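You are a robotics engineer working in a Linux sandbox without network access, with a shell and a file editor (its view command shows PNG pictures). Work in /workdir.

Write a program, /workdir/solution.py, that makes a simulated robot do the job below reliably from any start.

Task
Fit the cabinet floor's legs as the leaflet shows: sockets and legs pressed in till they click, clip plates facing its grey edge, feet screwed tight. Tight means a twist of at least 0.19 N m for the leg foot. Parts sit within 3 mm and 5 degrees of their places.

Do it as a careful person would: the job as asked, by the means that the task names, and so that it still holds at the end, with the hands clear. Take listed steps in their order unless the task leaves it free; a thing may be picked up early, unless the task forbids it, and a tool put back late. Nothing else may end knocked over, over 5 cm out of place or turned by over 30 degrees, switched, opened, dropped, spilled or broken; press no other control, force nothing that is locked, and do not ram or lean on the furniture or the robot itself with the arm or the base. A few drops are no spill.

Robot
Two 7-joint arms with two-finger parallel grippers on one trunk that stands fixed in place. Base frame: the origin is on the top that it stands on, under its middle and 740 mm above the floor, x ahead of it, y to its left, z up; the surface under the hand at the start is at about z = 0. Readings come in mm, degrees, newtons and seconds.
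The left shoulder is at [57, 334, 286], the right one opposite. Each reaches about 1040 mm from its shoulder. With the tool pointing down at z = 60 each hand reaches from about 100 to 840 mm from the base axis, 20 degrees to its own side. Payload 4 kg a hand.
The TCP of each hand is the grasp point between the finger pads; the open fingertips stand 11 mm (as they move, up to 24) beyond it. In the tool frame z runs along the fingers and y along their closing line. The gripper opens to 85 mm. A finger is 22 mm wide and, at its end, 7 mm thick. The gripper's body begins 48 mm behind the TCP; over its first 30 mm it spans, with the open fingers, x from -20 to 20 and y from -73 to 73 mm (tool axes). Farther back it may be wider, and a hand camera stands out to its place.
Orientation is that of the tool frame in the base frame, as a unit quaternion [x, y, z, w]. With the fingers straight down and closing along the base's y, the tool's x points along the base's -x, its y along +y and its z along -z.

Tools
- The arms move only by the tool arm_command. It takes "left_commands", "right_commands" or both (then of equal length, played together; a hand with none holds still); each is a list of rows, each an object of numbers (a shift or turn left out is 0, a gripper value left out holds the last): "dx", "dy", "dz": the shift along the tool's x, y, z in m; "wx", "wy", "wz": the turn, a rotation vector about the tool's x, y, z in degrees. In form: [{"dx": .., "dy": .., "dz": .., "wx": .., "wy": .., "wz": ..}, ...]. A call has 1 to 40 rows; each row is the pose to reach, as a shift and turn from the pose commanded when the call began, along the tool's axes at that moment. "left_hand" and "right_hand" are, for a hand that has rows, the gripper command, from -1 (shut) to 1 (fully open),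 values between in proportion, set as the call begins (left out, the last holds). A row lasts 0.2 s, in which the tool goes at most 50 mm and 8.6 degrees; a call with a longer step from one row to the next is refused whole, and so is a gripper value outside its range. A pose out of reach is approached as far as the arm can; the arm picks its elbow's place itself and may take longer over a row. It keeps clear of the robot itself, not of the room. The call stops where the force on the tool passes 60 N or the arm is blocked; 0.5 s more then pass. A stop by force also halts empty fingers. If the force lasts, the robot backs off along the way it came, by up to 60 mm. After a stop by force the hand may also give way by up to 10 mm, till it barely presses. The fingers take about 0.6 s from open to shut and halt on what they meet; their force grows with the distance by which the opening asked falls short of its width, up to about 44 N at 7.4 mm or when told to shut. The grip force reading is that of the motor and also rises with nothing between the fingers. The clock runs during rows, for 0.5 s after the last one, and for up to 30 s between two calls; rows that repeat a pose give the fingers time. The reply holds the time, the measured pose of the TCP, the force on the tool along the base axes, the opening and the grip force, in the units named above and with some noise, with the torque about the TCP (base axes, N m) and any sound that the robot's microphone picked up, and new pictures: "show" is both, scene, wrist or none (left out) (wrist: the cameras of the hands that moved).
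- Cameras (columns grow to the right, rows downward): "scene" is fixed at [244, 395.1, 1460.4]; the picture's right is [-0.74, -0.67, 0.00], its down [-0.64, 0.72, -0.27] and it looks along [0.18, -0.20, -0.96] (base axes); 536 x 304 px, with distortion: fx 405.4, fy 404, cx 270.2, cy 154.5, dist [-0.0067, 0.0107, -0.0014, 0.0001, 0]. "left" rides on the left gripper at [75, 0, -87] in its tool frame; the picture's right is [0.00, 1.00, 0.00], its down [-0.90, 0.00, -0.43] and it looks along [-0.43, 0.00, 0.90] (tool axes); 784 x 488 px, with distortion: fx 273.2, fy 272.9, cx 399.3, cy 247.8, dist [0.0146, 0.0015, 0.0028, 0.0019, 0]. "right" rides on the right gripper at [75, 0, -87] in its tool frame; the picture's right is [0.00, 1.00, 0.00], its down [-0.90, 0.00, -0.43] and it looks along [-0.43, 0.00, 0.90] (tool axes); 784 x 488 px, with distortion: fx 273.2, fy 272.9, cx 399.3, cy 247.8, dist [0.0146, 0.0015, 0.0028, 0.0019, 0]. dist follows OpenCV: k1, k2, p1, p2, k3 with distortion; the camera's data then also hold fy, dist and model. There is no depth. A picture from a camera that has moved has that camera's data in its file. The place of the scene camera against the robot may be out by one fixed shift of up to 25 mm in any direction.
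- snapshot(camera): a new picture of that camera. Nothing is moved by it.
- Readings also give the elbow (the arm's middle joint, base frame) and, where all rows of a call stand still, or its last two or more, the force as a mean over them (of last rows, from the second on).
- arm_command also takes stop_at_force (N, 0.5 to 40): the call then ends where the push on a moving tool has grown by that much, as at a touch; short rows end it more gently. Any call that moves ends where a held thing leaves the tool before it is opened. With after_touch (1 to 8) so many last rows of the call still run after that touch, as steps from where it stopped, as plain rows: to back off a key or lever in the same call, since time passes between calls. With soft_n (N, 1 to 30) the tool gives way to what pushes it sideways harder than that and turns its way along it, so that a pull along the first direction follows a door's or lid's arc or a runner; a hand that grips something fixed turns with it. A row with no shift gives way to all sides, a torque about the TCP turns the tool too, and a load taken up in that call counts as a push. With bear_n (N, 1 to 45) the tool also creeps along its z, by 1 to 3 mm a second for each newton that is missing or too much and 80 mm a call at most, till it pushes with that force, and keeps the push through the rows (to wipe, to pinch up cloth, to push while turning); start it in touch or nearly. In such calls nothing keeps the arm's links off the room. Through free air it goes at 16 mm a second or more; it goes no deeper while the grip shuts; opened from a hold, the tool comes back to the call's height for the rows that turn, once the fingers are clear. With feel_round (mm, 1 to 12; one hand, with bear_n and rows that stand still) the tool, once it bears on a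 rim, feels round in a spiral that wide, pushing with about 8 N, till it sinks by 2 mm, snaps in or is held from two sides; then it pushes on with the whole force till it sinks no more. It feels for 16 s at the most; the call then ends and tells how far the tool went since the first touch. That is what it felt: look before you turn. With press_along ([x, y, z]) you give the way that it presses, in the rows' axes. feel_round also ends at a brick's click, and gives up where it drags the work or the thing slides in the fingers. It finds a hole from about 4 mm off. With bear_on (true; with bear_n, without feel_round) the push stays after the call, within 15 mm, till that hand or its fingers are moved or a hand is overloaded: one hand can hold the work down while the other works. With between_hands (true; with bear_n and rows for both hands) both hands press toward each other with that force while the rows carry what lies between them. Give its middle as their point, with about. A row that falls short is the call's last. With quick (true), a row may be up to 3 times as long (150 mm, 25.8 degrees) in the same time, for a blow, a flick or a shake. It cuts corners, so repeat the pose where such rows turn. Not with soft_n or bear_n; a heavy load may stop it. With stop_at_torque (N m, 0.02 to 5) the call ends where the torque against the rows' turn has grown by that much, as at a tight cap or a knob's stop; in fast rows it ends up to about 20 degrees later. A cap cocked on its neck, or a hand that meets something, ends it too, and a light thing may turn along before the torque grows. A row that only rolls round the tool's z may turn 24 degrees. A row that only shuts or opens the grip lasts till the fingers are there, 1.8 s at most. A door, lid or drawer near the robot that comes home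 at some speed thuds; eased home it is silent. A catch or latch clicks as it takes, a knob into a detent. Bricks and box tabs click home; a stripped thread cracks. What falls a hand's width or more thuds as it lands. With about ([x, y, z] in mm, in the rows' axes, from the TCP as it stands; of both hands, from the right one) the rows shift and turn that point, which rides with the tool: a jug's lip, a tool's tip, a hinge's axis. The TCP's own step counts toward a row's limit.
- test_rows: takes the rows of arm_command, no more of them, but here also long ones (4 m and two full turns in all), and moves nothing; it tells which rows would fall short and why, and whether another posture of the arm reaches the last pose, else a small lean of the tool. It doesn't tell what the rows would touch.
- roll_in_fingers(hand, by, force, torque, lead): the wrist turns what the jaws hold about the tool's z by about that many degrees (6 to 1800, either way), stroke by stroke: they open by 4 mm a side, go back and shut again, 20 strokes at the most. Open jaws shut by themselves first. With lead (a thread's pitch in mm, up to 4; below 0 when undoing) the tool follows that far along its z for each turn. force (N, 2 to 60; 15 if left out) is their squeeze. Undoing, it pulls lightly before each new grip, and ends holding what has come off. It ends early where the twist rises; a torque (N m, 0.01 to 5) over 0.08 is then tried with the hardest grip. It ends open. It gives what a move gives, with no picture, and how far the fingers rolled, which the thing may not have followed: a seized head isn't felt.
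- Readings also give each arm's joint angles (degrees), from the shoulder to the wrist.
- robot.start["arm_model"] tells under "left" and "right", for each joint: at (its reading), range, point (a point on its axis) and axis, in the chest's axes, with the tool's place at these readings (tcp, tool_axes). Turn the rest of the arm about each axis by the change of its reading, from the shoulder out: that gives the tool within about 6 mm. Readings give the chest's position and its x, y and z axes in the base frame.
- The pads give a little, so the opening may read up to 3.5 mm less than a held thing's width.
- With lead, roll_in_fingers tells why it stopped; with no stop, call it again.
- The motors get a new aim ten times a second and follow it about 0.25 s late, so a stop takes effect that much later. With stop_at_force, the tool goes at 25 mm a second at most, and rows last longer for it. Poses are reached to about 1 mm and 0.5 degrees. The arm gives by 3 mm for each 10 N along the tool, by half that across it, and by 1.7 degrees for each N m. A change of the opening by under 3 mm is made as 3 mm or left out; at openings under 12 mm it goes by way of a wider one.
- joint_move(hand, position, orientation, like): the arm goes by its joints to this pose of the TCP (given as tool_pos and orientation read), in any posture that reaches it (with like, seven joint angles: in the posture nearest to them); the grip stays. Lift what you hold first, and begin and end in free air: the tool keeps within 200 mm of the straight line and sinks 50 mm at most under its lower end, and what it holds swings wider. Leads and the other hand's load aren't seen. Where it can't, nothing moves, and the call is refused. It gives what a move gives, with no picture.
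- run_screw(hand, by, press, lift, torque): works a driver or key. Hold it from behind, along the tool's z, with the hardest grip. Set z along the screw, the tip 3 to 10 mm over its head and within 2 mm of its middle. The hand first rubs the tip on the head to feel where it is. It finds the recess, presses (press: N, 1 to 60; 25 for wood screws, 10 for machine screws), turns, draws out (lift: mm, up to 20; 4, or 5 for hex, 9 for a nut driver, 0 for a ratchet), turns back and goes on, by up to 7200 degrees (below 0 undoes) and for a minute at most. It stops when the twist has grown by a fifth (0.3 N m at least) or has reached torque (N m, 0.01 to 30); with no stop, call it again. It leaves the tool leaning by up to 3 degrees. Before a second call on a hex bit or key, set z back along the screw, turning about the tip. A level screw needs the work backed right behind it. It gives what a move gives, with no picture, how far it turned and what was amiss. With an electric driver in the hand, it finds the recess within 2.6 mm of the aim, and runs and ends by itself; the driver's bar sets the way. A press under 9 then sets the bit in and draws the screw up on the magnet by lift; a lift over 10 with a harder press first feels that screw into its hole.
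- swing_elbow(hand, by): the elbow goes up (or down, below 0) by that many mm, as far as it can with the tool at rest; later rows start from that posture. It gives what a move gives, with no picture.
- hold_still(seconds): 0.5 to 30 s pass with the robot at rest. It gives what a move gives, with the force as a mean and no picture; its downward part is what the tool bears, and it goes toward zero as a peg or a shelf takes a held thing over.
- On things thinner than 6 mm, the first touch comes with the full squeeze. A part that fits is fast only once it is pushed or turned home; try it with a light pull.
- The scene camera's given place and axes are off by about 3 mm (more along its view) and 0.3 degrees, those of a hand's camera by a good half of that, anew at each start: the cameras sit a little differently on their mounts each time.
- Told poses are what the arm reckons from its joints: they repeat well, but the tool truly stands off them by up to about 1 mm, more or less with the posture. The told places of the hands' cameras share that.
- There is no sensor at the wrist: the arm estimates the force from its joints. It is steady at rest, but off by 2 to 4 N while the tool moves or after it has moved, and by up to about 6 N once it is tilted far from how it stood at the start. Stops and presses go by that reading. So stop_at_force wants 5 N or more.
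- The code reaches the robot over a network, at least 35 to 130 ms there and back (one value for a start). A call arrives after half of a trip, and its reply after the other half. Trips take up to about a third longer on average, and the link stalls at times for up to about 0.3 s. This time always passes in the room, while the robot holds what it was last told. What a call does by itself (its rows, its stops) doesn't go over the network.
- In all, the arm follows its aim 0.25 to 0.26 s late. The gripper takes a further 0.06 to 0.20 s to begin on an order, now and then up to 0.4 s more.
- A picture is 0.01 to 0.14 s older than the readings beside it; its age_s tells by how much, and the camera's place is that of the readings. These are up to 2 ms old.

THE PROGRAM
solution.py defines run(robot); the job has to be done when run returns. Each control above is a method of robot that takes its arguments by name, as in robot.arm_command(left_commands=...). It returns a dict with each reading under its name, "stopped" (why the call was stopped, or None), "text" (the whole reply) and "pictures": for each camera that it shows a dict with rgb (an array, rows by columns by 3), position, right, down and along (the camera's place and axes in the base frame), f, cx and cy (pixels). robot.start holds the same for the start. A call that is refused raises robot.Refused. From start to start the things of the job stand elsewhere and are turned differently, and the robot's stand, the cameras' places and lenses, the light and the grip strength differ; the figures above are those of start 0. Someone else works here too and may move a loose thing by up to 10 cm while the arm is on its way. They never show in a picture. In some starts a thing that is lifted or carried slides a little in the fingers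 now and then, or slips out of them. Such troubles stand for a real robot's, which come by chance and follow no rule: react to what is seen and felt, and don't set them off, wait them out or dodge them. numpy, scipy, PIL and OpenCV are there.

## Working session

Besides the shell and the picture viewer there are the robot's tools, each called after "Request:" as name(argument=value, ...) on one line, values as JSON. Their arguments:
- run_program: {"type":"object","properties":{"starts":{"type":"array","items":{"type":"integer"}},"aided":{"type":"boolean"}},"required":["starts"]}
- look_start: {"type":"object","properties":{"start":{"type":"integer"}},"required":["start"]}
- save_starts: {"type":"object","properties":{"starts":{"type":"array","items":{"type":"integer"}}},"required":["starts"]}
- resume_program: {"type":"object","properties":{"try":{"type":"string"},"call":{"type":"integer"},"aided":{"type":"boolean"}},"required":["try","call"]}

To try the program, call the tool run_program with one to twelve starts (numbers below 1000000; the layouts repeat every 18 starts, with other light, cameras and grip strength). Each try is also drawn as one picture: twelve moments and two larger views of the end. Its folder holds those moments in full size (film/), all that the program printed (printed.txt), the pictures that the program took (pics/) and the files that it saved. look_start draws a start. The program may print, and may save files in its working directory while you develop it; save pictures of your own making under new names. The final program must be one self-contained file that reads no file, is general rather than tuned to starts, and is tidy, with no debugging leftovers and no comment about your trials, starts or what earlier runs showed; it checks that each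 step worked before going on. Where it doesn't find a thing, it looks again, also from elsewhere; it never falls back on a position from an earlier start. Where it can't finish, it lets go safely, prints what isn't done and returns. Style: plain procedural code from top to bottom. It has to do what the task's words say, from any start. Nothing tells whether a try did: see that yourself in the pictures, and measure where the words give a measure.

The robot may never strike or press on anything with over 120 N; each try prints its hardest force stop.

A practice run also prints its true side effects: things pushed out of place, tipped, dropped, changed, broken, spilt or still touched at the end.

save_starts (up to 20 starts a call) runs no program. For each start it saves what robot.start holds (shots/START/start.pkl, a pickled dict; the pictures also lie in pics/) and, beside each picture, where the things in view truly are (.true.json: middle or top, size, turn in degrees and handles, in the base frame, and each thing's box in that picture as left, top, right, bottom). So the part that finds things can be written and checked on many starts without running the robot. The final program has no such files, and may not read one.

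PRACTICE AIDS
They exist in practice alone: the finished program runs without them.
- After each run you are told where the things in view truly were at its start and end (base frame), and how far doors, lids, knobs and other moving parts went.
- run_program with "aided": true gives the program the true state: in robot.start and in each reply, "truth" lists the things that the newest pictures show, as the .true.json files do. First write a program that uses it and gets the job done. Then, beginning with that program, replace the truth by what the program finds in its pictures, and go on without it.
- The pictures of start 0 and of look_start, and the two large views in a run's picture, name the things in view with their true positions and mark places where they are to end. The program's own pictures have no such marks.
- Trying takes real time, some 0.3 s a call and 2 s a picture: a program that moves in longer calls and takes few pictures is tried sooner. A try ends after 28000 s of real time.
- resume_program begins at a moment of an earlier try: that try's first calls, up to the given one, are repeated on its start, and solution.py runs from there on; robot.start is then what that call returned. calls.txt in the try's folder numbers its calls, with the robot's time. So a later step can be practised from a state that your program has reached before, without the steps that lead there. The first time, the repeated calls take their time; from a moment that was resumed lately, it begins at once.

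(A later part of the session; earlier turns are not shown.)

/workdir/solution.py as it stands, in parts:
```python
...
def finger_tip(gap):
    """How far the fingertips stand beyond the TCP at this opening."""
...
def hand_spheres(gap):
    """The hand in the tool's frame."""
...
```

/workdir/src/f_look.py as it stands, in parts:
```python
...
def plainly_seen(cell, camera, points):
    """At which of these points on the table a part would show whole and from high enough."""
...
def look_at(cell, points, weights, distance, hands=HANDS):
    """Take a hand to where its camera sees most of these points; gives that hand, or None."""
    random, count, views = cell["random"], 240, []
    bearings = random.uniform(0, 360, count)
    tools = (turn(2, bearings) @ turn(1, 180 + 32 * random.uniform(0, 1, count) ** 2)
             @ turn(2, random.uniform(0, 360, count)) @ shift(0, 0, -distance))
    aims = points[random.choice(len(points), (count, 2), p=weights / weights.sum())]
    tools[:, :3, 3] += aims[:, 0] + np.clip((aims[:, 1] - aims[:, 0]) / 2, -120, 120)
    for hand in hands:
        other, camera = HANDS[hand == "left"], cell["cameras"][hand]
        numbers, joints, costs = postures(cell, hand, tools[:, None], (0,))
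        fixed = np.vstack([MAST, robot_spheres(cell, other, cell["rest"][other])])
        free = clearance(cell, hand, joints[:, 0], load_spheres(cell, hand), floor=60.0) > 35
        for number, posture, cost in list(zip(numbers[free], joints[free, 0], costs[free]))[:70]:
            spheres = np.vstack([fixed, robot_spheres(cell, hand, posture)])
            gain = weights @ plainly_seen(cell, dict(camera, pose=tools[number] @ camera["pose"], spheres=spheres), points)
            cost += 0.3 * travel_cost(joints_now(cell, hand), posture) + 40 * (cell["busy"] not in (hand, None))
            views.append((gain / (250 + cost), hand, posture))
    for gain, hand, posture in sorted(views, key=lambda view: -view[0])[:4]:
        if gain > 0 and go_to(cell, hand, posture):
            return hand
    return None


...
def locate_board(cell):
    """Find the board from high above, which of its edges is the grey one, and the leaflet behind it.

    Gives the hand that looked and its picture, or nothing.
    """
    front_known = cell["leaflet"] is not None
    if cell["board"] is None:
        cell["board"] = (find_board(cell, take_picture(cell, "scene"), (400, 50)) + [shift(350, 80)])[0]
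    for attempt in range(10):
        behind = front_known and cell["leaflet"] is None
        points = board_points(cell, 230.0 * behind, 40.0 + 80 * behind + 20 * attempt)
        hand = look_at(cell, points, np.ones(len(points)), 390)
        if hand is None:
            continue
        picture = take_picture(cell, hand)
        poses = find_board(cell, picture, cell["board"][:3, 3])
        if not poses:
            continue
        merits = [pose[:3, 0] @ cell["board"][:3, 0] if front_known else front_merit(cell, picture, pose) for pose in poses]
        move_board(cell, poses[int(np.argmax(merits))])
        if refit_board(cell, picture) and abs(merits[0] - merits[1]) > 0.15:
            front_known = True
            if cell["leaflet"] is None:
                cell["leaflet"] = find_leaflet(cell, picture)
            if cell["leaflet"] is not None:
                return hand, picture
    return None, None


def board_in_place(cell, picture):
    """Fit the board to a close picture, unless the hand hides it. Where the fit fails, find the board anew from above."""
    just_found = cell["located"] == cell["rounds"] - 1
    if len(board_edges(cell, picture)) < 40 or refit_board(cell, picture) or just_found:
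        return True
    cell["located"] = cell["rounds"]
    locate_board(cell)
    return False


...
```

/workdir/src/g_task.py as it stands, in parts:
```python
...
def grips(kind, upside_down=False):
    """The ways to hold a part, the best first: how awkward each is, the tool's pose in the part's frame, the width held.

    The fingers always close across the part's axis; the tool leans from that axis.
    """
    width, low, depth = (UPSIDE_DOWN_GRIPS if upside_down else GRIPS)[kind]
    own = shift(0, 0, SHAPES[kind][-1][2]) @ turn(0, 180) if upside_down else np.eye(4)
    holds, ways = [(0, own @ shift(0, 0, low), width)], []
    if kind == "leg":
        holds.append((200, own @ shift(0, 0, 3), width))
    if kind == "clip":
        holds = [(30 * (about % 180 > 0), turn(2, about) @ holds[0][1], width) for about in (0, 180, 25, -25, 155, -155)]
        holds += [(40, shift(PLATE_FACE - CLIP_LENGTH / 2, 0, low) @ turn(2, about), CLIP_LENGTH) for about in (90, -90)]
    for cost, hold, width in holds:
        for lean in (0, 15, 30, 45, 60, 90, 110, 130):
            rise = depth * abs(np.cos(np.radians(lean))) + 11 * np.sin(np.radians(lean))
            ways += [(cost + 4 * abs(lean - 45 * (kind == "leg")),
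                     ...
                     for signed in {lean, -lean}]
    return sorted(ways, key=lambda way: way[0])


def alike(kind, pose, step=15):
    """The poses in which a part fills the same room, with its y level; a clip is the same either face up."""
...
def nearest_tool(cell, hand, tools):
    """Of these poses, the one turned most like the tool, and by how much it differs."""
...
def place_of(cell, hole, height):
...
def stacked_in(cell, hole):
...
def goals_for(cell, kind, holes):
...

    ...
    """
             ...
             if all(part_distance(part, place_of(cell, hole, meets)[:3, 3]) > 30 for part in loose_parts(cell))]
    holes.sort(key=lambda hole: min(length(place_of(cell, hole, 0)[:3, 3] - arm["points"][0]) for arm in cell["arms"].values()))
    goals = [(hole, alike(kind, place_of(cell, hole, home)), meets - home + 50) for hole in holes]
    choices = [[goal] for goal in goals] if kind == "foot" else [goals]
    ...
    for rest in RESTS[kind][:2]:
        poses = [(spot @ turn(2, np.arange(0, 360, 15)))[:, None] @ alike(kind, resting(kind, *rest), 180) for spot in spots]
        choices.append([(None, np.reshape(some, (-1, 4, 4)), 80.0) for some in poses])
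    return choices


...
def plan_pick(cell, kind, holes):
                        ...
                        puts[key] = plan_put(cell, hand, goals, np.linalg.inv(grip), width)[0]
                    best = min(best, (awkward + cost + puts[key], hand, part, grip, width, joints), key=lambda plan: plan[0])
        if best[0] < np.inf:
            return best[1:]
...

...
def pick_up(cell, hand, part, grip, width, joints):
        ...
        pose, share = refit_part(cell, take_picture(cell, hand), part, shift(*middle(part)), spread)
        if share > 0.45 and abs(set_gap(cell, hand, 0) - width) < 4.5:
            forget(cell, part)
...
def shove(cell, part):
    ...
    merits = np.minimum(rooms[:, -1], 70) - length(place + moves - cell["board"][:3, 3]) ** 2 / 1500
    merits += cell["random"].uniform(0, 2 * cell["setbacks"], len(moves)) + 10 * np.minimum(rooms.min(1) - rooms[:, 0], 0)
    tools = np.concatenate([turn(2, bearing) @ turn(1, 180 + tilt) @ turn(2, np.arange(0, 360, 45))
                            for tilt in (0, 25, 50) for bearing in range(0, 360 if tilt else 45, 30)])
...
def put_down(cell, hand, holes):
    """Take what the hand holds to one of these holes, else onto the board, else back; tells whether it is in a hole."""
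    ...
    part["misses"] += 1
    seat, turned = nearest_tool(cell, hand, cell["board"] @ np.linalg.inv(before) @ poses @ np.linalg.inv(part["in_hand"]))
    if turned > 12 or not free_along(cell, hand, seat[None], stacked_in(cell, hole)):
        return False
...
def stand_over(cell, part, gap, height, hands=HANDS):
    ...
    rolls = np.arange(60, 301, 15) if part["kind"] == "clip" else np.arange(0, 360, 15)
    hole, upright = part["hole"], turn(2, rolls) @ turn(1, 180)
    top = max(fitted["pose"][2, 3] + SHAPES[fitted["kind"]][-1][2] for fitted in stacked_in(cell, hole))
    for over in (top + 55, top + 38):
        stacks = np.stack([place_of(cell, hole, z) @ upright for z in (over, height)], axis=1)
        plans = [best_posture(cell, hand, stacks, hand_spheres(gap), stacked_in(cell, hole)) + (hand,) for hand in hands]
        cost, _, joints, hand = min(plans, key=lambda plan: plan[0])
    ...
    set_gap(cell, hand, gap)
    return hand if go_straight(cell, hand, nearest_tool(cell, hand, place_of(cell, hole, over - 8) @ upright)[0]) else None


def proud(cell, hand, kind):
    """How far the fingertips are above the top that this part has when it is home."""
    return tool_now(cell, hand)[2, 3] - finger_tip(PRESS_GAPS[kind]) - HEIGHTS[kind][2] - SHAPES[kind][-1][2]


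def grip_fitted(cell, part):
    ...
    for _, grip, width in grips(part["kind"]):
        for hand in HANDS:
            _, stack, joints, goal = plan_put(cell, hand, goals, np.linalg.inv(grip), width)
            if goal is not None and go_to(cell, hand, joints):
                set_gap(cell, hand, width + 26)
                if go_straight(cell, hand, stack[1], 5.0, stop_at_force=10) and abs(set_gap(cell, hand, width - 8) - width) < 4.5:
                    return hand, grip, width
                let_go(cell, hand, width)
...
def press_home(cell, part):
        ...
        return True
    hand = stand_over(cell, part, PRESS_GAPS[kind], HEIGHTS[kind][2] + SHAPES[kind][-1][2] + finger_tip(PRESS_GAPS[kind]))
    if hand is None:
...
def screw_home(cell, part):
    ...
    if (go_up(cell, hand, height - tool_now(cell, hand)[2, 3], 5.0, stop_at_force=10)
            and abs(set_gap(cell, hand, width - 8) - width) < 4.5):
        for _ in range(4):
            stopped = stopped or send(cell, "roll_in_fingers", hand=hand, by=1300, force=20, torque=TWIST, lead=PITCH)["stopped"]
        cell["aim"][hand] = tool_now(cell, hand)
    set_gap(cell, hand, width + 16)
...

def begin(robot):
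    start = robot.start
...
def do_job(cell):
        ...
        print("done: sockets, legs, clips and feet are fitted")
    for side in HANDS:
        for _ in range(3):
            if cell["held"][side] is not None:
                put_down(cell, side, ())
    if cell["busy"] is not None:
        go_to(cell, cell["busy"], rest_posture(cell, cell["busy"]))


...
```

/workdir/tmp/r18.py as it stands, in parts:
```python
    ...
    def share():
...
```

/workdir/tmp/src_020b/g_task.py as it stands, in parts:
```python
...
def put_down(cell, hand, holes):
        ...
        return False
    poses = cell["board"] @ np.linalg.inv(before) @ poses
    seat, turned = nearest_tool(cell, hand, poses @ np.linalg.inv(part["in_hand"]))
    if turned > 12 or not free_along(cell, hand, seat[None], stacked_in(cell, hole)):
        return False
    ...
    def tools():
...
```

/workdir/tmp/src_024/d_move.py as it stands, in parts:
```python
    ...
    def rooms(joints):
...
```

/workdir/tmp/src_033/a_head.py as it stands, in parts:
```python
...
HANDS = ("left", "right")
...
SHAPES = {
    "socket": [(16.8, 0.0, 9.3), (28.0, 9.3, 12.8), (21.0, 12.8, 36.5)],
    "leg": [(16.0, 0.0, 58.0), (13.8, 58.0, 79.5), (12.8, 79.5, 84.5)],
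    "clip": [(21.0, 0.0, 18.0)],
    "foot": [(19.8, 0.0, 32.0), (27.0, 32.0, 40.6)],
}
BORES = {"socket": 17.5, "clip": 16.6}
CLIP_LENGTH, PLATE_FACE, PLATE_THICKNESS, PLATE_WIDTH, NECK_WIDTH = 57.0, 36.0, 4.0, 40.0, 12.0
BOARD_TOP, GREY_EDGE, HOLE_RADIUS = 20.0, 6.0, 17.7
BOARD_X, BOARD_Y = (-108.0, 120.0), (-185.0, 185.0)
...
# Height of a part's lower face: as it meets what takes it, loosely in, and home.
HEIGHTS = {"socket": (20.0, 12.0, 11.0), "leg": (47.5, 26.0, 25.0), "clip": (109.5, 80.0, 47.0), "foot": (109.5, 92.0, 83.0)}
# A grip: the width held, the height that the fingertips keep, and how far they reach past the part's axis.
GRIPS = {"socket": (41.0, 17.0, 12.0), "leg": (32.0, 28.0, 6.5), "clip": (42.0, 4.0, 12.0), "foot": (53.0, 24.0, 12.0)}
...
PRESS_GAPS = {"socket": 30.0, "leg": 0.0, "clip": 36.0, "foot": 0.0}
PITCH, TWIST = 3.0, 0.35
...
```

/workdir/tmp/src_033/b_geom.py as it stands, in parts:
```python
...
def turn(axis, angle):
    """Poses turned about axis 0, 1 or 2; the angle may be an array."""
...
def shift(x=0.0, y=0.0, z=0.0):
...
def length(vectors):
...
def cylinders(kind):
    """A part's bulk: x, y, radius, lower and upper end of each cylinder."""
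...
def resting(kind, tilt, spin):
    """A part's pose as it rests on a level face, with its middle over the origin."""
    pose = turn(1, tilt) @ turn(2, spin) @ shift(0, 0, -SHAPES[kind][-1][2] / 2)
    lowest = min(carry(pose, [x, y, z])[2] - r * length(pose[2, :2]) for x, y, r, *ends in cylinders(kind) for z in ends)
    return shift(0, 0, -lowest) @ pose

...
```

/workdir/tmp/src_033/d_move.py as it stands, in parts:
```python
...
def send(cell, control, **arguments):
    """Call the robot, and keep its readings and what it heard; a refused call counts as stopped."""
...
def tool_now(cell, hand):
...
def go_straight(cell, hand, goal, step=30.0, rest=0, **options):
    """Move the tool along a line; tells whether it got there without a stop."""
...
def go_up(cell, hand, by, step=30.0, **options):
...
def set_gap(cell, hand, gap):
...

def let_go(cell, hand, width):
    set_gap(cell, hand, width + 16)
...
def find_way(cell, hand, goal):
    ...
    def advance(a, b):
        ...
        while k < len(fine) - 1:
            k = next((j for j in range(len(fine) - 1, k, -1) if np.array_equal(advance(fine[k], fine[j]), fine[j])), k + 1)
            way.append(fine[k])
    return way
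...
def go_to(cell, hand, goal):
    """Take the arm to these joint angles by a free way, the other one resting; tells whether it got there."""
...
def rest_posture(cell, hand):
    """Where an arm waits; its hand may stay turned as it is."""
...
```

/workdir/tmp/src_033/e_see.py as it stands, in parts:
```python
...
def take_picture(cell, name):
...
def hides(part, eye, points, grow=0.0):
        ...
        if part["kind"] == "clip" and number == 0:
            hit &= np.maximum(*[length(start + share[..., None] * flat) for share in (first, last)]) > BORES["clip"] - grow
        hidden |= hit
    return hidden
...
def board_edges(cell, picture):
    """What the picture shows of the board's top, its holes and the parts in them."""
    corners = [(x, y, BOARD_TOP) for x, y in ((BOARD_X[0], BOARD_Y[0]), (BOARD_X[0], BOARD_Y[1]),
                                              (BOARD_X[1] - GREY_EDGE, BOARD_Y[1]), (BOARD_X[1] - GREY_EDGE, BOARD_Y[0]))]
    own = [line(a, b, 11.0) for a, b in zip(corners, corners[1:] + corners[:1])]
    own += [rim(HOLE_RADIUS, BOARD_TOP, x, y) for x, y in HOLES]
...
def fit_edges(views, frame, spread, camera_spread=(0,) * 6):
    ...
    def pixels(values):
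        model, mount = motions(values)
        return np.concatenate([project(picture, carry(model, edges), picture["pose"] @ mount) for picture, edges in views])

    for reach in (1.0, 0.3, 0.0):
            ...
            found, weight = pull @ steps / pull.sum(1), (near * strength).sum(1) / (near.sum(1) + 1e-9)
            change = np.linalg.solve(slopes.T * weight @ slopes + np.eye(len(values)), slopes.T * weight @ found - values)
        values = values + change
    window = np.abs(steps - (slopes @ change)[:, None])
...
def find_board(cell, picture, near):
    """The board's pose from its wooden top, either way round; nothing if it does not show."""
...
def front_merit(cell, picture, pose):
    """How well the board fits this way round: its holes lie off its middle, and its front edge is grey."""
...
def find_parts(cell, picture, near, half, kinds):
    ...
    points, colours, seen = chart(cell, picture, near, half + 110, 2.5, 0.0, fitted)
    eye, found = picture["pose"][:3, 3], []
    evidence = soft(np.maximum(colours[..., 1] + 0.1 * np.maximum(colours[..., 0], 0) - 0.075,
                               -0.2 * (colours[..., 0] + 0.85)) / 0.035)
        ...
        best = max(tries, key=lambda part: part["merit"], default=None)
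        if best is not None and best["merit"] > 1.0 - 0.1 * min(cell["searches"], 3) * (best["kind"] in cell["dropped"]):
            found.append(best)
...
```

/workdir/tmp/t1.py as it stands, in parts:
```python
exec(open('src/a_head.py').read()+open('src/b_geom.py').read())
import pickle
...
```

```bash
cd /workdir && cp -r src tmp/src_034 && python3 - <<'E'
def edit(path,pairs):
    s=open(path).read()
    for a,b in pairs:
        assert s.count(a)==1,(path,a,s.count(a))
        s=s.replace(a,b)
    open(path,'w').write(s)
edit('src/a_head.py',[('''"leg": (47.5, 26.0, 25.0), "clip": (109.5, 80.0, 47.0), "foot": (109.5, 92.0, 83.0)}''',
 '''"leg": (47.5, 26.0, 25.0),
           "clip": (109.5, 80.0, 47.0), "foot": (109.5, 92.0, 83.0)}''')])
edit('src/b_geom.py',[('''r * length(pose[2, :2]) for x, y, r, *ends in cylinders(kind) for z in ends)''',
 '''r * length(pose[2, :2])
                 for x, y, r, *ends in cylinders(kind) for z in ends)''')])
edit('src/d_move.py',[('''            k = next((j for j in range(len(fine) - 1, k, -1) if np.array_equal(advance(fine[k], fine[j]), fine[j])), k + 1)
''','''            farthest_first = range(len(fine) - 1, k, -1)
            k = next((j for j in farthest_first if np.array_equal(advance(fine[k], fine[j]), fine[j])), k + 1)
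'''),
('''def let_go(cell, hand, width):''','''def shuts_on(cell, hand, width, gap):
    """Shut the fingers toward this opening; tells whether they halt on a thing of that width."""
    return abs(set_gap(cell, hand, gap) - width) < 4.5


def let_go(cell, hand, width):''')])
edit('src/e_see.py',[('''            hit &= np.maximum(*[length(start + share[..., None] * flat) for share in (first, last)]) > BORES["clip"] - grow
''','''            widest = np.maximum(*[length(start + share[..., None] * flat) for share in (first, last)])
            hit &= widest > BORES["clip"] - grow
'''),
('''    corners = [(x, y, BOARD_TOP) for x, y in ((BOARD_X[0], BOARD_Y[0]), (BOARD_X[0], BOARD_Y[1]),
                                              (BOARD_X[1] - GREY_EDGE, BOARD_Y[1]), (BOARD_X[1] - GREY_EDGE, BOARD_Y[0]))]
''','''    back, front, (right, left) = BOARD_X[0], BOARD_X[1] - GREY_EDGE, BOARD_Y
    corners = [(x, y, BOARD_TOP) for x, y in ((back, right), (back, left), (front, left), (front, right))]
'''),
('''picture["pose"] @ mount) for picture, edges in views])''','''picture["pose"] @ mount)
                               for picture, edges in views])'''),
('''            change = np.linalg.solve(slopes.T * weight @ slopes + np.eye(len(values)), slopes.T * weight @ found - values)
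''','''            weighed = slopes.T * weight
            change = np.linalg.solve(weighed @ slopes + np.eye(len(values)), weighed @ found - values)
'''),
('''    eye, found = picture["pose"][:3, 3], []
''','''    eye, found, leeway = picture["pose"][:3, 3], [], 0.1 * min(cell["searches"], 3)
'''),
('''1.0 - 0.1 * min(cell["searches"], 3) * (best''','''1.0 - leeway * (best''')])
edit('src/f_look.py',[('''            gain = weights @ plainly_seen(cell, dict(camera, pose=tools[number] @ camera["pose"], spheres=spheres), points)
''','''            there = dict(camera, pose=tools[number] @ camera["pose"], spheres=spheres)
            gain = weights @ plainly_seen(cell, there, points)
'''),
('''front_merit(cell, picture, pose) for pose in poses]''','''front_merit(cell, picture, pose)
                  for pose in poses]'''),
('''unless the hand hides it. Where the fit fails, find the board anew from above."""''','''unless the hand hides it. Where that fails, find it anew from above."""'''),
('''        cell["board"] = (find_board(cell, take_picture(cell, "scene"), (400, 50)) + [shift(350, 80)])[0]
''','''        under_hands = np.mean([tool_now(cell, hand)[:2, 3] for hand in HANDS], axis=0)
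        cell["board"] = (find_board(cell, take_picture(cell, "scene"), under_hands) + [shift(*under_hands)])[0]
'''),
('''    Gives the hand that looked and its picture, or nothing.
''','''    The looks begin where the scene camera shows the board, else under the hands, and widen from there.
    Gives the hand that looked and its picture, or nothing.
''')])
edit('src/g_task.py',[('''    """The ways to hold a part, the best first: how awkward each is, the tool's pose in the part's frame, the width held.
''','''    """The ways to hold a part, the best first: how awkward each is, the tool's pose in the part's frame, the width.
'''),
('''        holds = [(30 * (about % 180 > 0), turn(2, about) @ holds[0][1], width) for about in (0, 180, 25, -25, 155, -155)]
        holds += [(40, shift(PLATE_FACE - CLIP_LENGTH / 2, 0, low) @ turn(2, about), CLIP_LENGTH) for about in (90, -90)]
''','''        across, along = holds[0][1], shift(PLATE_FACE - CLIP_LENGTH / 2, 0, low)
        holds = [(30 * (about % 180 > 0), turn(2, about) @ across, width) for about in (0, 180, 25, -25, 155, -155)]
        holds += [(40, along @ turn(2, about), CLIP_LENGTH) for about in (90, -90)]
'''),
('''    holes.sort(key=lambda hole: min(length(place_of(cell, hole, 0)[:3, 3] - arm["points"][0]) for arm in cell["arms"].values()))
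''','''    columns = np.array([arm["points"][0] for arm in cell["arms"].values()])
    holes.sort(key=lambda hole: length(place_of(cell, hole, 0)[:3, 3] - columns).min())
'''),
('''        poses = [(spot @ turn(2, np.arange(0, 360, 15)))[:, None] @ alike(kind, resting(kind, *rest), 180) for spot in spots]
        choices.append([(None, np.reshape(some, (-1, 4, 4)), 80.0) for some in poses])
''','''        poses = turn(2, np.arange(0, 360, 15))[:, None] @ alike(kind, resting(kind, *rest), 180)
        choices.append([(None, spot @ poses.reshape(-1, 4, 4), 80.0) for spot in spots])
'''),
('''                    best = min(best, (awkward + cost + puts[key], hand, part, grip, width, joints), key=lambda plan: plan[0])
''','''                    if awkward + cost + puts[key] < best[0]:
                        best = (awkward + cost + puts[key], hand, part, grip, width, joints)
'''),
('''    merits += cell["random"].uniform(0, 2 * cell["setbacks"], len(moves)) + 10 * np.minimum(rooms.min(1) - rooms[:, 0], 0)
''','''    merits += 10 * np.minimum(rooms.min(1) - rooms[:, 0], 0)
    merits += cell["random"].uniform(0, 2 * cell["setbacks"], len(moves))
'''),
('''    seat, turned = nearest_tool(cell, hand, cell["board"] @ np.linalg.inv(before) @ poses @ np.linalg.inv(part["in_hand"]))
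''','''    poses = cell["board"] @ np.linalg.inv(before) @ poses
    seat, turned = nearest_tool(cell, hand, poses @ np.linalg.inv(part["in_hand"]))
'''),
('''    hole, upright = part["hole"], turn(2, rolls) @ turn(1, 180)
    top = max(fitted["pose"][2, 3] + SHAPES[fitted["kind"]][-1][2] for fitted in stacked_in(cell, hole))
''','''    hole, upright, stacked = part["hole"], turn(2, rolls) @ turn(1, 180), stacked_in(cell, part["hole"])
    top = max(fitted["pose"][2, 3] + SHAPES[fitted["kind"]][-1][2] for fitted in stacked)
'''),
('''hand_spheres(gap), stacked_in(cell, hole)) + (hand,)''','''hand_spheres(gap), stacked) + (hand,)'''),
('''    return hand if go_straight(cell, hand, nearest_tool(cell, hand, place_of(cell, hole, over - 8) @ upright)[0]) else None


def proud(cell, hand, kind):
    """How far the fingertips are above the top that this part has when it is home."""
    return tool_now(cell, hand)[2, 3] - finger_tip(PRESS_GAPS[kind]) - HEIGHTS[kind][2] - SHAPES[kind][-1][2]
''','''    centred, _ = nearest_tool(cell, hand, place_of(cell, hole, over - 8) @ upright)
    return hand if go_straight(cell, hand, centred) else None


def pressed_height(kind):
    """The tool's height with the fingertips on the top of a part that is home."""
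    return HEIGHTS[kind][2] + SHAPES[kind][-1][2] + finger_tip(PRESS_GAPS[kind])


def proud(cell, hand, kind):
    return tool_now(cell, hand)[2, 3] - pressed_height(kind)
'''),
('''stop_at_force=10) and abs(set_gap(cell, hand, width - 8) - width) < 4.5:
                    return''','''stop_at_force=10) and shuts_on(cell, hand, width, width - 8):
                    return'''),
('''share > 0.45 and abs(set_gap(cell, hand, 0) - width) < 4.5:''','''share > 0.45 and shuts_on(cell, hand, width, 0):'''),
('''PRESS_GAPS[kind], HEIGHTS[kind][2] + SHAPES[kind][-1][2] + finger_tip(PRESS_GAPS[kind]))''','''PRESS_GAPS[kind], pressed_height(kind))'''),
('''            and abs(set_gap(cell, hand, width - 8) - width) < 4.5):
        for _ in range(4):
            stopped = stopped or send(cell, "roll_in_fingers", hand=hand, by=1300, force=20, torque=TWIST, lead=PITCH)["stopped"]
''','''            and shuts_on(cell, hand, width, width - 8)):
        for _ in range(4):
            stopped = send(cell, "roll_in_fingers", hand=hand, by=1300, force=20, torque=TWIST, lead=PITCH)["stopped"]
            if stopped:
                break
'''),
('''    for side in HANDS:
        for _ in range(3):
            if cell["held"][side] is not None:
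                put_down(cell, side, ())
    if cell["busy"] is not None:
        go_to(cell, cell["busy"], rest_posture(cell, cell["busy"]))
''','''    for hand in HANDS:
        empty_hand(cell, hand)
    if cell["busy"] is not None:
        go_to(cell, cell["busy"], rest_posture(cell, cell["busy"]))
'''),
('''def begin(robot):''','''def empty_hand(cell, hand):
    """Lay down what a hand still holds: on the board or where it was taken, else right under the hand."""
    for _ in range(3):
        if cell["held"][hand] is not None:
            put_down(cell, hand, ())
    if cell["held"][hand] is not None:
        go_up(cell, hand, -tool_now(cell, hand)[2, 3], 5.0, stop_at_force=8)
        let_go(cell, hand, cell["held"][hand]["width"])
        cell["held"][hand] = None


def begin(robot):'''),
])
E
awk 'length>120{print FILENAME":"FNR": "$0}' src/*.py; python3 dev/mk.py && python3 -c "import ast;ast.parse(open('/workdir/solution.py').read())"
cat > tmp/unused.py <<'E'
import ast,builtins,glob
src=''.join(open(f).read() for f in sorted(glob.glob('/workdir/src/*.py'))); t=ast.parse(src)
loads={n.id for n in ast.walk(t) if isinstance(n,ast.Name) and isinstance(n.ctx,ast.Load)}
top=set()
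for n in t.body:
    if isinstance(n,ast.FunctionDef): top.add(n.name)
    elif isinstance(n,ast.Assign): top|={m.id for m in ast.walk(n) if isinstance(m,ast.Name) and isinstance(m.ctx,ast.Store)}
    elif isinstance(n,(ast.Import,ast.ImportFrom)): top|={a.asname or a.name for a in n.names}
print('unused top',top-loads)
for f in t.body:
    if isinstance(f,ast.FunctionDef):
        st={m.id for m in ast.walk(f) if isinstance(m,ast.Name) and isinstance(m.ctx,ast.Store)}|{a.arg for a in ast.walk(f) if isinstance(a,ast.arg)}|{m.name for m in ast.walk(f) if isinstance(m,ast.FunctionDef) and m is not f}
        ld={m.id for m in ast.walk(f) if isinstance(m,ast.Name) and isinstance(m.ctx,ast.Load)}
        if st-ld-{'_'}: print(f.name,'unused',st-ld-{'_'})
        if ld-st-top-set(dir(builtins)): print(f.name,'undefined',ld-st-top-set(dir(builtins)))
        if st&top: print(f.name,'shadows',st&top)
E
python3 tmp/unused.py; ls shots | tr '\n' ' '
```

```text
unused top {'run'}
0 1 10 12 13 14 15 16 17 3 4 5 6 7 8 9 
```

Request:
run_program(starts=[68,69,70,71,72,74,75,76,77,78,79,83])

```text
start 68: the program ran to its end; ended at 1156 s after 424 calls; force stops 0; side effects: none; picture: runs/035_start68/film.png
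truly, at the start (base frame, mm): toe kick clip middle [251.0, 507.0, 9.0], turned 59.0 degrees; toe kick clip middle [333.0, 427.0, 9.0], turned 19.0 degrees; leg socket middle [108.0, 34.0, 18.0], turned -127.0 degrees; cabinet leg middle [345.0, -306.0, 16.0], turned 97.0 degrees; leg foot middle [157.0, -332.0, 21.0], turned 19.0 degrees; leg socket middle [162.0, 539.0, 18.0], turned 176.0 degrees; cabinet leg middle [243.0, -82.0, 16.0], turned -14.0 degrees; leg foot middle [490.0, -233.0, 21.0], turned -40.0 degrees; leg socket middle [242.0, 400.0, 18.0], turned -88.0 degrees; cabinet leg middle [128.0, -68.0, 16.0], turned 27.0 degrees; leg foot middle [127.0, -183.0, 21.0], turned 40.0 degrees; leg socket middle [471.0, 519.0, 18.0], turned 159.0 degrees; cabinet leg middle [243.0, -234.0, 16.0], turned -44.0 degrees; leg foot middle [340.0, -189.0, 21.0], turned -122.0 degrees; leaflet middle [560.0, 130.0, 133.0], turned -86.0 degrees; cabinet floor middle [307.0, 150.0, 10.0], turned -90.0 degrees
truly, at the end (base frame, mm): toe kick clip middle [244.0, 283.0, 56.0], turned -91.0 degrees; toe kick clip middle [241.0, 13.0, 56.0], turned -91.0 degrees; leg socket middle [249.0, 13.0, 29.0], turned -83.0 degrees; cabinet leg middle [382.0, 282.0, 67.0], turned -105.0 degrees; leg foot middle [379.0, 12.0, 104.0], turned -85.0 degrees; leg socket middle [382.0, 282.0, 29.0], turned 177.0 degrees; cabinet leg middle [379.0, 12.0, 67.0], turned -58.0 degrees; leg foot middle [252.0, 283.0, 104.0], turned 19.0 degrees; leg socket middle [252.0, 283.0, 29.0], turned -104.0 degrees; cabinet leg middle [252.0, 283.0, 67.0], turned -60.0 degrees; leg foot middle [249.0, 13.0, 104.0], turned 70.0 degrees; leg socket middle [379.0, 12.0, 29.0], turned 84.0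 degrees; cabinet leg middle [249.0, 13.0, 67.0], turned -30.0 degrees; leg foot middle [382.0, 282.0, 104.0], turned 103.0 degrees
done: sockets, legs, clips and feet are fitted

start 69: the program ran to its end; ended at 1171 s after 415 calls; force stops 0; side effects: none; picture: runs/035_start69/film.png
truly, at the start (base frame, mm): toe kick clip middle [511.0, 352.0, 9.0], turned 54.0 degrees; toe kick clip middle [503.0, 474.0, 9.0], turned -21.0 degrees; leg socket middle [57.0, 163.0, 18.0], turned 122.0 degrees; cabinet leg middle [517.0, -245.0, 16.0], turned 156.0 degrees; leg foot middle [362.0, -158.0, 21.0], turned 164.0 degrees; cabinet leg middle [199.0, -255.0, 16.0], turned 145.0 degrees; leg foot middle [266.0, -158.0, 21.0], turned 61.0 degrees; cabinet leg middle [475.0, -374.0, 16.0], turned -91.0 degrees; leg foot middle [96.0, -233.0, 21.0], turned -43.0 degrees; leg socket middle [341.0, 415.0, 18.0], turned 117.0 degrees; cabinet leg middle [62.0, -112.0, 16.0], turned -47.0 degrees; leg foot middle [260.0, -348.0, 21.0], turned 90.0 degrees; leaflet middle [650.0, 86.0, 133.0], turned -93.0 degrees; cabinet floor middle [307.0, 100.0, 10.0], turned -90.0 degrees
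truly, at the end (base frame, mm): toe kick clip middle [242.0, 235.0, 56.0], turned -90.0 degrees; toe kick clip middle [240.0, -35.0, 56.0], turned -90.0 degrees; leg socket middle [249.0, 235.0, 29.0], turned 121.0 degrees; cabinet leg middle [377.0, -36.0, 67.0], turned -150.0 degrees; leg foot middle [249.0, 235.0, 104.0], turned 178.0 degrees; leg socket middle [247.0, -35.0, 29.0], turned -36.0 degrees; cabinet leg middle [249.0, 235.0, 67.0], turned -79.0 degrees; leg foot middle [379.0, 234.0, 104.0], turned -75.0 degrees; leg socket middle [379.0, 234.0, 29.0], turned -144.0 degrees; cabinet leg middle [379.0, 234.0, 67.0], turned -60.0 degrees; leg foot middle [377.0, -36.0, 104.0], turned 47.0 degrees; leg socket middle [377.0, -36.0, 29.0], turned 57.0 degrees; cabinet leg middle [247.0, -35.0, 67.0], turned -105.0 degrees; leg foot middle [247.0, -35.0, 104.0], turned 59.0 degrees
done: sockets, legs, clips and feet are fitted

start 70: the program ran to its end; ended at 1257 s after 464 calls; force stops 0; side effects: none; picture: runs/035_start70/film.png
truly, at the start (base frame, mm): toe kick clip middle [500.0, 455.0, 9.0], turned 65.0 degrees; toe kick clip middle [527.0, 540.0, 9.0], turned 58.0 degrees; leg socket middle [268.0, 488.0, 18.0], turned -176.0 degrees; cabinet leg middle [328.0, -336.0, 16.0], turned 169.0 degrees; leg foot middle [170.0, -324.0, 21.0], turned 86.0 degrees; leg socket middle [157.0, 520.0, 18.0], turned 80.0 degrees; cabinet leg middle [261.0, -138.0, 16.0], turned 157.0 degrees; leg foot middle [105.0, 144.0, 21.0], turned -2.0 degrees; leg socket middle [352.0, 400.0, 18.0], turned -133.0 degrees; cabinet leg middle [443.0, -132.0, 16.0], turned -101.0 degrees; leg foot middle [26.0, -109.0, 21.0], turned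 -124.0 degrees; leg socket middle [319.0, 586.0, 18.0], turned 127.0 degrees; cabinet leg middle [373.0, -139.0, 16.0], turned 101.0 degrees; leg foot middle [471.0, -272.0, 21.0], turned 67.0 degrees; leaflet middle [613.0, 140.0, 133.0], turned -82.0 degrees; cabinet floor middle [307.0, 150.0, 10.0], turned -90.0 degrees
truly, at the end (base frame, mm): toe kick clip middle [246.0, 287.0, 56.0], turned -91.0 degrees; toe kick clip middle [240.0, 17.0, 56.0], turned -91.0 degrees; leg socket middle [382.0, 284.0, 29.0], turned -162.0 degrees; cabinet leg middle [382.0, 284.0, 67.0], turned -66.0 degrees; leg foot middle [377.0, 14.0, 104.0], turned 11.0 degrees; leg socket middle [252.0, 287.0, 29.0], turned 18.0 degrees; leg foot middle [252.0, 287.0, 104.0], turned 12.0 degrees; leg socket middle [377.0, 14.0, 29.0], turned 151.0 degrees; cabinet leg middle [377.0, 14.0, 67.0], turned -76.0 degrees; leg foot middle [247.0, 17.0, 104.0], turned -124.0 degrees; leg socket middle [247.0, 17.0, 29.0], turned 5.0 degrees; cabinet leg middle [247.0, 17.0, 67.0], turned 14.0 degrees; leg foot middle [382.0, 284.0, 104.0], turned -68.0 degrees
done: sockets, legs, clips and feet are fitted

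start 71: the program ran to its end; ended at 1388 s after 518 calls; force stops 0; side effects: none; picture: runs/035_start71/film.png
truly, at the start (base frame, mm): toe kick clip middle [225.0, 686.0, 9.0], turned 0.0 degrees; toe kick clip middle [462.0, 443.0, 9.0], turned 66.0 degrees; leg socket middle [246.0, 456.0, 18.0], turned 116.0 degrees; cabinet leg middle [164.0, -89.0, 16.0], turned 173.0 degrees; leg foot middle [235.0, -293.0, 21.0], turned 101.0 degrees; leg socket middle [128.0, 533.0, 18.0], turned -52.0 degrees; cabinet leg middle [455.0, -166.0, 16.0], turned 155.0 degrees; leg foot middle [106.0, 56.0, 21.0], turned -43.0 degrees; leg socket middle [355.0, 626.0, 18.0], turned 94.0 degrees; cabinet leg middle [383.0, -75.0, 16.0], turned 130.0 degrees; leg foot middle [253.0, -73.0, 21.0], turned 87.0 degrees; leg socket middle [363.0, 495.0, 18.0], turned -175.0 degrees; cabinet leg middle [169.0, -196.0, 16.0], turned 172.0 degrees; leg foot middle [362.0, -254.0, 21.0], turned -114.0 degrees; leaflet middle [641.0, 245.0, 133.0], turned -96.0 degrees; cabinet floor middle [307.0, 200.0, 10.0], turned -90.0 degrees
truly, at the end (base frame, mm): toe kick clip middle [242.0, 335.0, 56.0], turned -90.0 degrees; toe kick clip middle [241.0, 64.0, 56.0], turned -90.0 degrees; leg socket middle [249.0, 65.0, 29.0], turned 101.0 degrees; cabinet leg middle [379.0, 335.0, 67.0], turned -87.0 degrees; leg foot middle [249.0, 65.0, 104.0], turned 101.0 degrees; leg socket middle [249.0, 335.0, 29.0], turned -67.0 degrees; cabinet leg middle [249.0, 335.0, 67.0], turned -76.0 degrees; leg foot middle [379.0, 335.0, 104.0], turned 152.0 degrees; leg socket middle [379.0, 65.0, 29.0], turned 48.0 degrees; cabinet leg middle [379.0, 65.0, 67.0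], turned 150.0 degrees; leg foot middle [249.0, 335.0, 104.0], turned -33.0 degrees; leg socket middle [379.0, 335.0, 29.0], turned 97.0 degrees; cabinet leg middle [249.0, 65.0, 67.0], turned -128.0 degrees; leg foot middle [379.0, 65.0, 104.0], turned 169.0 degrees
a leg slipped out of the fingers
a foot slipped out of the fingers
done: sockets, legs, clips and feet are fitted

start 72: the program ran to its end; ended at 1280 s after 464 calls; force stops 0; side effects: none; picture: runs/035_start72/film.png
truly, at the start (base frame, mm): toe kick clip middle [456.0, -139.0, 9.0], turned 171.0 degrees; toe kick clip middle [810.0, -62.0, 9.0], turned 7.0 degrees; leg socket middle [990.0, 167.0, 18.0], turned 140.0 degrees; cabinet leg middle [70.0, 153.0, 16.0], turned 12.0 degrees; leg foot middle [264.0, 139.0, 21.0], turned 97.0 degrees; leg socket middle [672.0, 292.0, 18.0], turned -80.0 degrees; cabinet leg middle [259.0, 9.0, 16.0], turned 5.0 degrees; leg foot middle [273.0, 279.0, 21.0], turned 116.0 degrees; leg socket middle [830.0, 43.0, 18.0], turned 158.0 degrees; cabinet leg middle [175.0, 126.0, 16.0], turned 119.0 degrees; leg foot middle [136.0, -71.0, 21.0], turned -51.0 degrees; leg socket middle [967.0, 5.0, 18.0], turned -144.0 degrees; cabinet leg middle [114.0, 39.0, 16.0], turned 161.0 degrees; leg foot middle [370.0, -140.0, 21.0], turned 175.0 degrees; leaflet middle [529.0, -307.0, 133.0], turned -178.0 degrees; cabinet floor middle [550.0, 43.0, 10.0], turned 180.0 degrees
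truly, at the end (base frame, mm): toe kick clip middle [686.0, 107.0, 56.0], turned 180.0 degrees; toe kick clip middle [416.0, 110.0, 57.0], turned -180.0 degrees; leg socket middle [415.0, -28.0, 29.0], turned -10.0 degrees; cabinet leg middle [415.0, -28.0, 67.0], turned 59.0 degrees; leg foot middle [686.0, 100.0, 104.0], turned 128.0 degrees; leg socket middle [686.0, 100.0, 29.0], turned -81.0 degrees; cabinet leg middle [416.0, 102.0, 67.0], turned -90.0 degrees; leg foot middle [685.0, -30.0, 104.0], turned -109.0 degrees; leg socket middle [685.0, -30.0, 29.0], turned 113.0 degrees; cabinet leg middle [685.0, -30.0, 67.0], turned 145.0 degrees; leg foot middle [416.0, 102.0, 104.0], turned 39.0 degrees; leg socket middle [416.0, 102.0, 29.0], turned -9.0 degrees; cabinet leg middle [686.0, 100.0, 67.0], turned 149.0 degrees; leg foot middle [415.0, -28.0, 104.0], turned -170.0 degrees; leaflet middle [529.0, -307.0, 133.0], turned -178.0 degrees
done: sockets, legs, clips and feet are fitted

start 74: the simulator could not run this start; take another

start 75: the program ran to its end; ended at 1037 s after 434 calls; force stops 0; side effects: none; picture: runs/035_start75/film.png
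truly, at the start (base frame, mm): toe kick clip middle [387.0, 388.0, 9.0], turned -17.0 degrees; toe kick clip middle [157.0, 412.0, 9.0], turned -71.0 degrees; leg socket middle [281.0, 407.0, 18.0], turned -25.0 degrees; cabinet leg middle [301.0, -300.0, 16.0], turned 146.0 degrees; leg foot middle [25.0, -100.0, 21.0], turned -155.0 degrees; leg socket middle [261.0, 592.0, 18.0], turned 34.0 degrees; cabinet leg middle [485.0, 58.0, 16.0], turned 112.0 degrees; leg foot middle [248.0, -117.0, 21.0], turned -161.0 degrees; leg socket middle [516.0, 544.0, 18.0], turned 15.0 degrees; cabinet leg middle [350.0, -102.0, 16.0], turned 4.0 degrees; leg foot middle [127.0, -81.0, 21.0], turned 160.0 degrees; leg socket middle [469.0, 373.0, 18.0], turned -7.0 degrees; cabinet leg middle [415.0, -181.0, 16.0], turned 8.0 degrees; leg foot middle [301.0, -207.0, 21.0], turned 55.0 degrees; leaflet middle [652.0, 214.0, 133.0], turned -96.0 degrees; cabinet floor middle [307.0, 150.0, 10.0], turned -90.0 degrees
truly, at the end (base frame, mm): toe kick clip middle [387.0, 388.0, 9.0], turned -17.0 degrees; toe kick clip middle [157.0, 412.0, 9.0], turned -71.0 degrees; leg socket middle [254.0, 281.0, 29.0], turned -17.0 degrees; cabinet leg middle [414.0, 29.0, 67.0], turned 138.0 degrees; leg foot middle [25.0, -100.0, 21.0], turned -155.0 degrees; leg socket middle [383.0, 297.0, 29.0], turned 116.0 degrees; cabinet leg middle [254.0, 281.0, 67.0], turned -37.0 degrees; leg foot middle [325.0, -123.0, 21.0], turned -168.0 degrees; leg socket middle [414.0, 29.0, 29.0], turned -39.0 degrees; cabinet leg middle [383.0, 108.0, 36.0], turned -35.0 degrees; leg foot middle [127.0, -81.0, 21.0], turned 160.0 degrees; leg socket middle [285.0, 13.0, 29.0], turned -75.0 degrees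; cabinet leg middle [285.0, 13.0, 67.0], turned 2.0 degrees; leg foot middle [301.0, -207.0, 21.0], turned 55.0 degrees
a leg slipped out of the fingers
a leg slipped out of the fingers
not done: the leg at 1 of the holes, and the leaflet's later steps

start 76: the program ran to its end; ended at 1183 s after 432 calls; force stops 0; side effects: none; picture: runs/035_start76/film.png
truly, at the start (base frame, mm): toe kick clip middle [399.0, 335.0, 9.0], turned -1.0 degrees; toe kick clip middle [430.0, 504.0, 9.0], turned 77.0 degrees; cabinet leg middle [41.0, -161.0, 16.0], turned -70.0 degrees; leg foot middle [202.0, -136.0, 21.0], turned -95.0 degrees; leg socket middle [94.0, 224.0, 18.0], turned -71.0 degrees; cabinet leg middle [391.0, -161.0, 16.0], turned -33.0 degrees; leg foot middle [357.0, -258.0, 21.0], turned -131.0 degrees; leg socket middle [317.0, 356.0, 18.0], turned 47.0 degrees; cabinet leg middle [247.0, -399.0, 16.0], turned 10.0 degrees; leg foot middle [223.0, -277.0, 21.0], turned 38.0 degrees; leg socket middle [338.0, 443.0, 18.0], turned 174.0 degrees; cabinet leg middle [565.0, -252.0, 16.0], turned -96.0 degrees; leg foot middle [444.0, -375.0, 21.0], turned 57.0 degrees; leaflet middle [594.0, 98.0, 133.0], turned -87.0 degrees; cabinet floor middle [307.0, 100.0, 10.0], turned -90.0 degrees
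truly, at the end (base frame, mm): toe kick clip middle [244.0, 236.0, 56.0], turned -92.0 degrees; toe kick clip middle [233.0, -34.0, 56.0], turned -92.0 degrees; leg socket middle [241.0, -35.0, 29.0], turned -17.0 degrees; cabinet leg middle [251.0, 235.0, 67.0], turned -42.0 degrees; leg foot middle [371.0, -40.0, 104.0], turned -36.0 degrees; leg socket middle [251.0, 235.0, 29.0], turned -118.0 degrees; leg foot middle [241.0, -35.0, 104.0], turned -58.0 degrees; leg socket middle [381.0, 230.0, 29.0], turned 89.0 degrees; cabinet leg middle [381.0, 230.0, 67.0], turned -62.0 degrees; leg foot middle [251.0, 235.0, 104.0], turned -130.0 degrees; leg socket middle [371.0, -40.0, 29.0], turned 172.0 degrees; cabinet leg middle [371.0, -40.0, 67.0], turned -62.0 degrees; leg foot middle [381.0, 230.0, 104.0], turned 117.0 degrees
done: sockets, legs, clips and feet are fitted

start 77: the program ran to its end; ended at 1234 s after 451 calls; force stops 0; side effects: none; picture: runs/035_start77/film.png
truly, at the start (base frame, mm): toe kick clip middle [206.0, 504.0, 9.0], turned 4.0 degrees; toe kick clip middle [558.0, 475.0, 9.0], turned 4.0 degrees; leg socket middle [111.0, 490.0, 18.0], turned -77.0 degrees; cabinet leg middle [458.0, -70.0, 16.0], turned -46.0 degrees; leg foot middle [354.0, -174.0, 21.0], turned 167.0 degrees; leg socket middle [227.0, 358.0, 18.0], turned -91.0 degrees; cabinet leg middle [389.0, -410.0, 16.0], turned 110.0 degrees; leg foot middle [240.0, -260.0, 21.0], turned -61.0 degrees; leg socket middle [415.0, 353.0, 18.0], turned 52.0 degrees; cabinet leg middle [267.0, -356.0, 16.0], turned -93.0 degrees; leg foot middle [480.0, -219.0, 21.0], turned -87.0 degrees; leg socket middle [317.0, 379.0, 18.0], turned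 43.0 degrees; cabinet leg middle [102.0, -116.0, 16.0], turned 36.0 degrees; leg foot middle [436.0, -143.0, 21.0], turned -180.0 degrees; leaflet middle [643.0, 106.0, 133.0], turned -82.0 degrees; cabinet floor middle [307.0, 100.0, 10.0], turned -90.0 degrees
truly, at the end (base frame, mm): toe kick clip middle [246.0, 237.0, 56.0], turned -92.0 degrees; toe kick clip middle [236.0, -33.0, 56.0], turned -92.0 degrees; leg socket middle [243.0, -33.0, 29.0], turned 36.0 degrees; cabinet leg middle [253.0, 237.0, 67.0], turned -117.0 degrees; leg foot middle [253.0, 237.0, 104.0], turned -164.0 degrees; leg socket middle [383.0, 232.0, 29.0], turned -100.0 degrees; cabinet leg middle [383.0, 232.0, 67.0], turned -91.0 degrees; leg foot middle [373.0, -38.0, 104.0], turned -154.0 degrees; leg socket middle [253.0, 237.0, 29.0], turned 170.0 degrees; cabinet leg middle [373.0, -38.0, 67.0], turned -57.0 degrees; leg foot middle [383.0, 232.0, 104.0], turned -29.0 degrees; leg socket middle [373.0, -38.0, 29.0], turned -109.0 degrees; cabinet leg middle [243.0, -33.0, 67.0], turned 50.0 degrees; leg foot middle [243.0, -33.0, 104.0], turned 179.0 degrees
done: sockets, legs, clips and feet are fitted

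start 78: the program ran to its end; ended at 1361 s after 479 calls; force stops 0; side effects: none; picture: runs/035_start78/film.png
truly, at the start (base frame, mm): toe kick clip middle [425.0, 362.0, 9.0], turned 76.0 degrees; toe kick clip middle [263.0, 311.0, 9.0], turned 11.0 degrees; leg socket middle [76.0, 173.0, 18.0], turned 126.0 degrees; cabinet leg middle [85.0, -95.0, 16.0], turned -140.0 degrees; leg foot middle [33.0, -211.0, 21.0], turned -52.0 degrees; leg socket middle [366.0, 281.0, 18.0], turned 166.0 degrees; cabinet leg middle [168.0, -350.0, 16.0], turned -147.0 degrees; leg foot middle [503.0, -343.0, 21.0], turned -92.0 degrees; leg socket middle [472.0, -18.0, 18.0], turned 91.0 degrees; cabinet leg middle [450.0, -255.0, 16.0], turned 11.0 degrees; leg foot middle [193.0, -444.0, 21.0], turned 36.0 degrees; cabinet leg middle [371.0, -385.0, 16.0], turned 58.0 degrees; leg foot middle [348.0, -256.0, 21.0], turned 2.0 degrees; cabinet floor middle [307.0, 0.0, 10.0], turned -90.0 degrees; leaflet middle [631.0, -56.0, 133.0], turned -92.0 degrees
truly, at the end (base frame, mm): toe kick clip middle [238.0, -132.0, 56.0], turned -92.0 degrees; toe kick clip middle [245.0, 138.0, 56.0], turned -91.0 degrees; leg socket middle [253.0, 137.0, 29.0], turned 95.0 degrees; cabinet leg middle [375.0, -136.0, 67.0], turned -151.0 degrees; leg foot middle [383.0, 134.0, 104.0], turned 143.0 degrees; leg socket middle [375.0, -136.0, 29.0], turned 119.0 degrees; cabinet leg middle [245.0, -132.0, 67.0], turned 135.0 degrees; leg foot middle [253.0, 137.0, 104.0], turned -3.0 degrees; leg socket middle [383.0, 134.0, 29.0], turned 104.0 degrees; cabinet leg middle [253.0, 137.0, 67.0], turned -61.0 degrees; leg foot middle [375.0, -136.0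, 104.0], turned -159.0 degrees; leg socket middle [245.0, -132.0, 29.0], turned -145.0 degrees; cabinet leg middle [383.0, 134.0, 67.0], turned -107.0 degrees; leg foot middle [245.0, -132.0, 104.0], turned -14.0 degrees
done: sockets, legs, clips and feet are fitted

start 79: the program ran to its end; ended at 1241 s after 446 calls; force stops 0; side effects: none; picture: runs/035_start79/film.png
truly, at the start (base frame, mm): toe kick clip middle [434.0, 368.0, 9.0], turned -19.0 degrees; toe kick clip middle [355.0, 514.0, 9.0], turned -90.0 degrees; leg socket middle [264.0, 358.0, 18.0], turned -45.0 degrees; cabinet leg middle [467.0, 106.0, 16.0], turned -47.0 degrees; leg foot middle [443.0, -327.0, 21.0], turned 29.0 degrees; leg socket middle [141.0, 439.0, 18.0], turned -142.0 degrees; cabinet leg middle [300.0, -144.0, 16.0], turned 127.0 degrees; leg foot middle [288.0, -422.0, 21.0], turned -53.0 degrees; leg socket middle [108.0, 170.0, 18.0], turned 42.0 degrees; cabinet leg middle [321.0, -260.0, 16.0], turned 66.0 degrees; leg foot middle [501.0, -110.0, 21.0], turned 10.0 degrees; leg socket middle [228.0, 473.0, 18.0], turned -88.0 degrees; cabinet leg middle [177.0, -279.0, 16.0], turned 8.0 degrees; leg foot middle [211.0, -179.0, 21.0], turned -10.0 degrees; leaflet middle [647.0, 173.0, 133.0], turned -98.0 degrees; cabinet floor middle [307.0, 100.0, 10.0], turned -90.0 degrees
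truly, at the end (base frame, mm): toe kick clip middle [239.0, -35.0, 56.0], turned -91.0 degrees; toe kick clip middle [247.0, 235.0, 56.0], turned -92.0 degrees; leg socket middle [384.0, 232.0, 29.0], turned -107.0 degrees; cabinet leg middle [384.0, 232.0, 67.0], turned -76.0 degrees; leg foot middle [254.0, 235.0, 104.0], turned 57.0 degrees; leg socket middle [247.0, -35.0, 29.0], turned -127.0 degrees; cabinet leg middle [254.0, 235.0, 67.0], turned -157.0 degrees; leg foot middle [247.0, -35.0, 104.0], turned -84.0 degrees; leg socket middle [254.0, 235.0, 29.0], turned 41.0 degrees; cabinet leg middle [377.0, -38.0, 67.0], turned 50.0 degrees; leg foot middle [384.0, 232.0, 104.0], turned 53.0 degrees; leg socket middle [377.0, -38.0, 29.0], turned -77.0 degrees; cabinet leg middle [247.0, -35.0, 67.0], turned -16.0 degrees; leg foot middle [377.0, -38.0, 104.0], turned -145.0 degrees
a socket slipped out of the fingers
done: sockets, legs, clips and feet are fitted

start 83: the simulator could not run this start; take another
```

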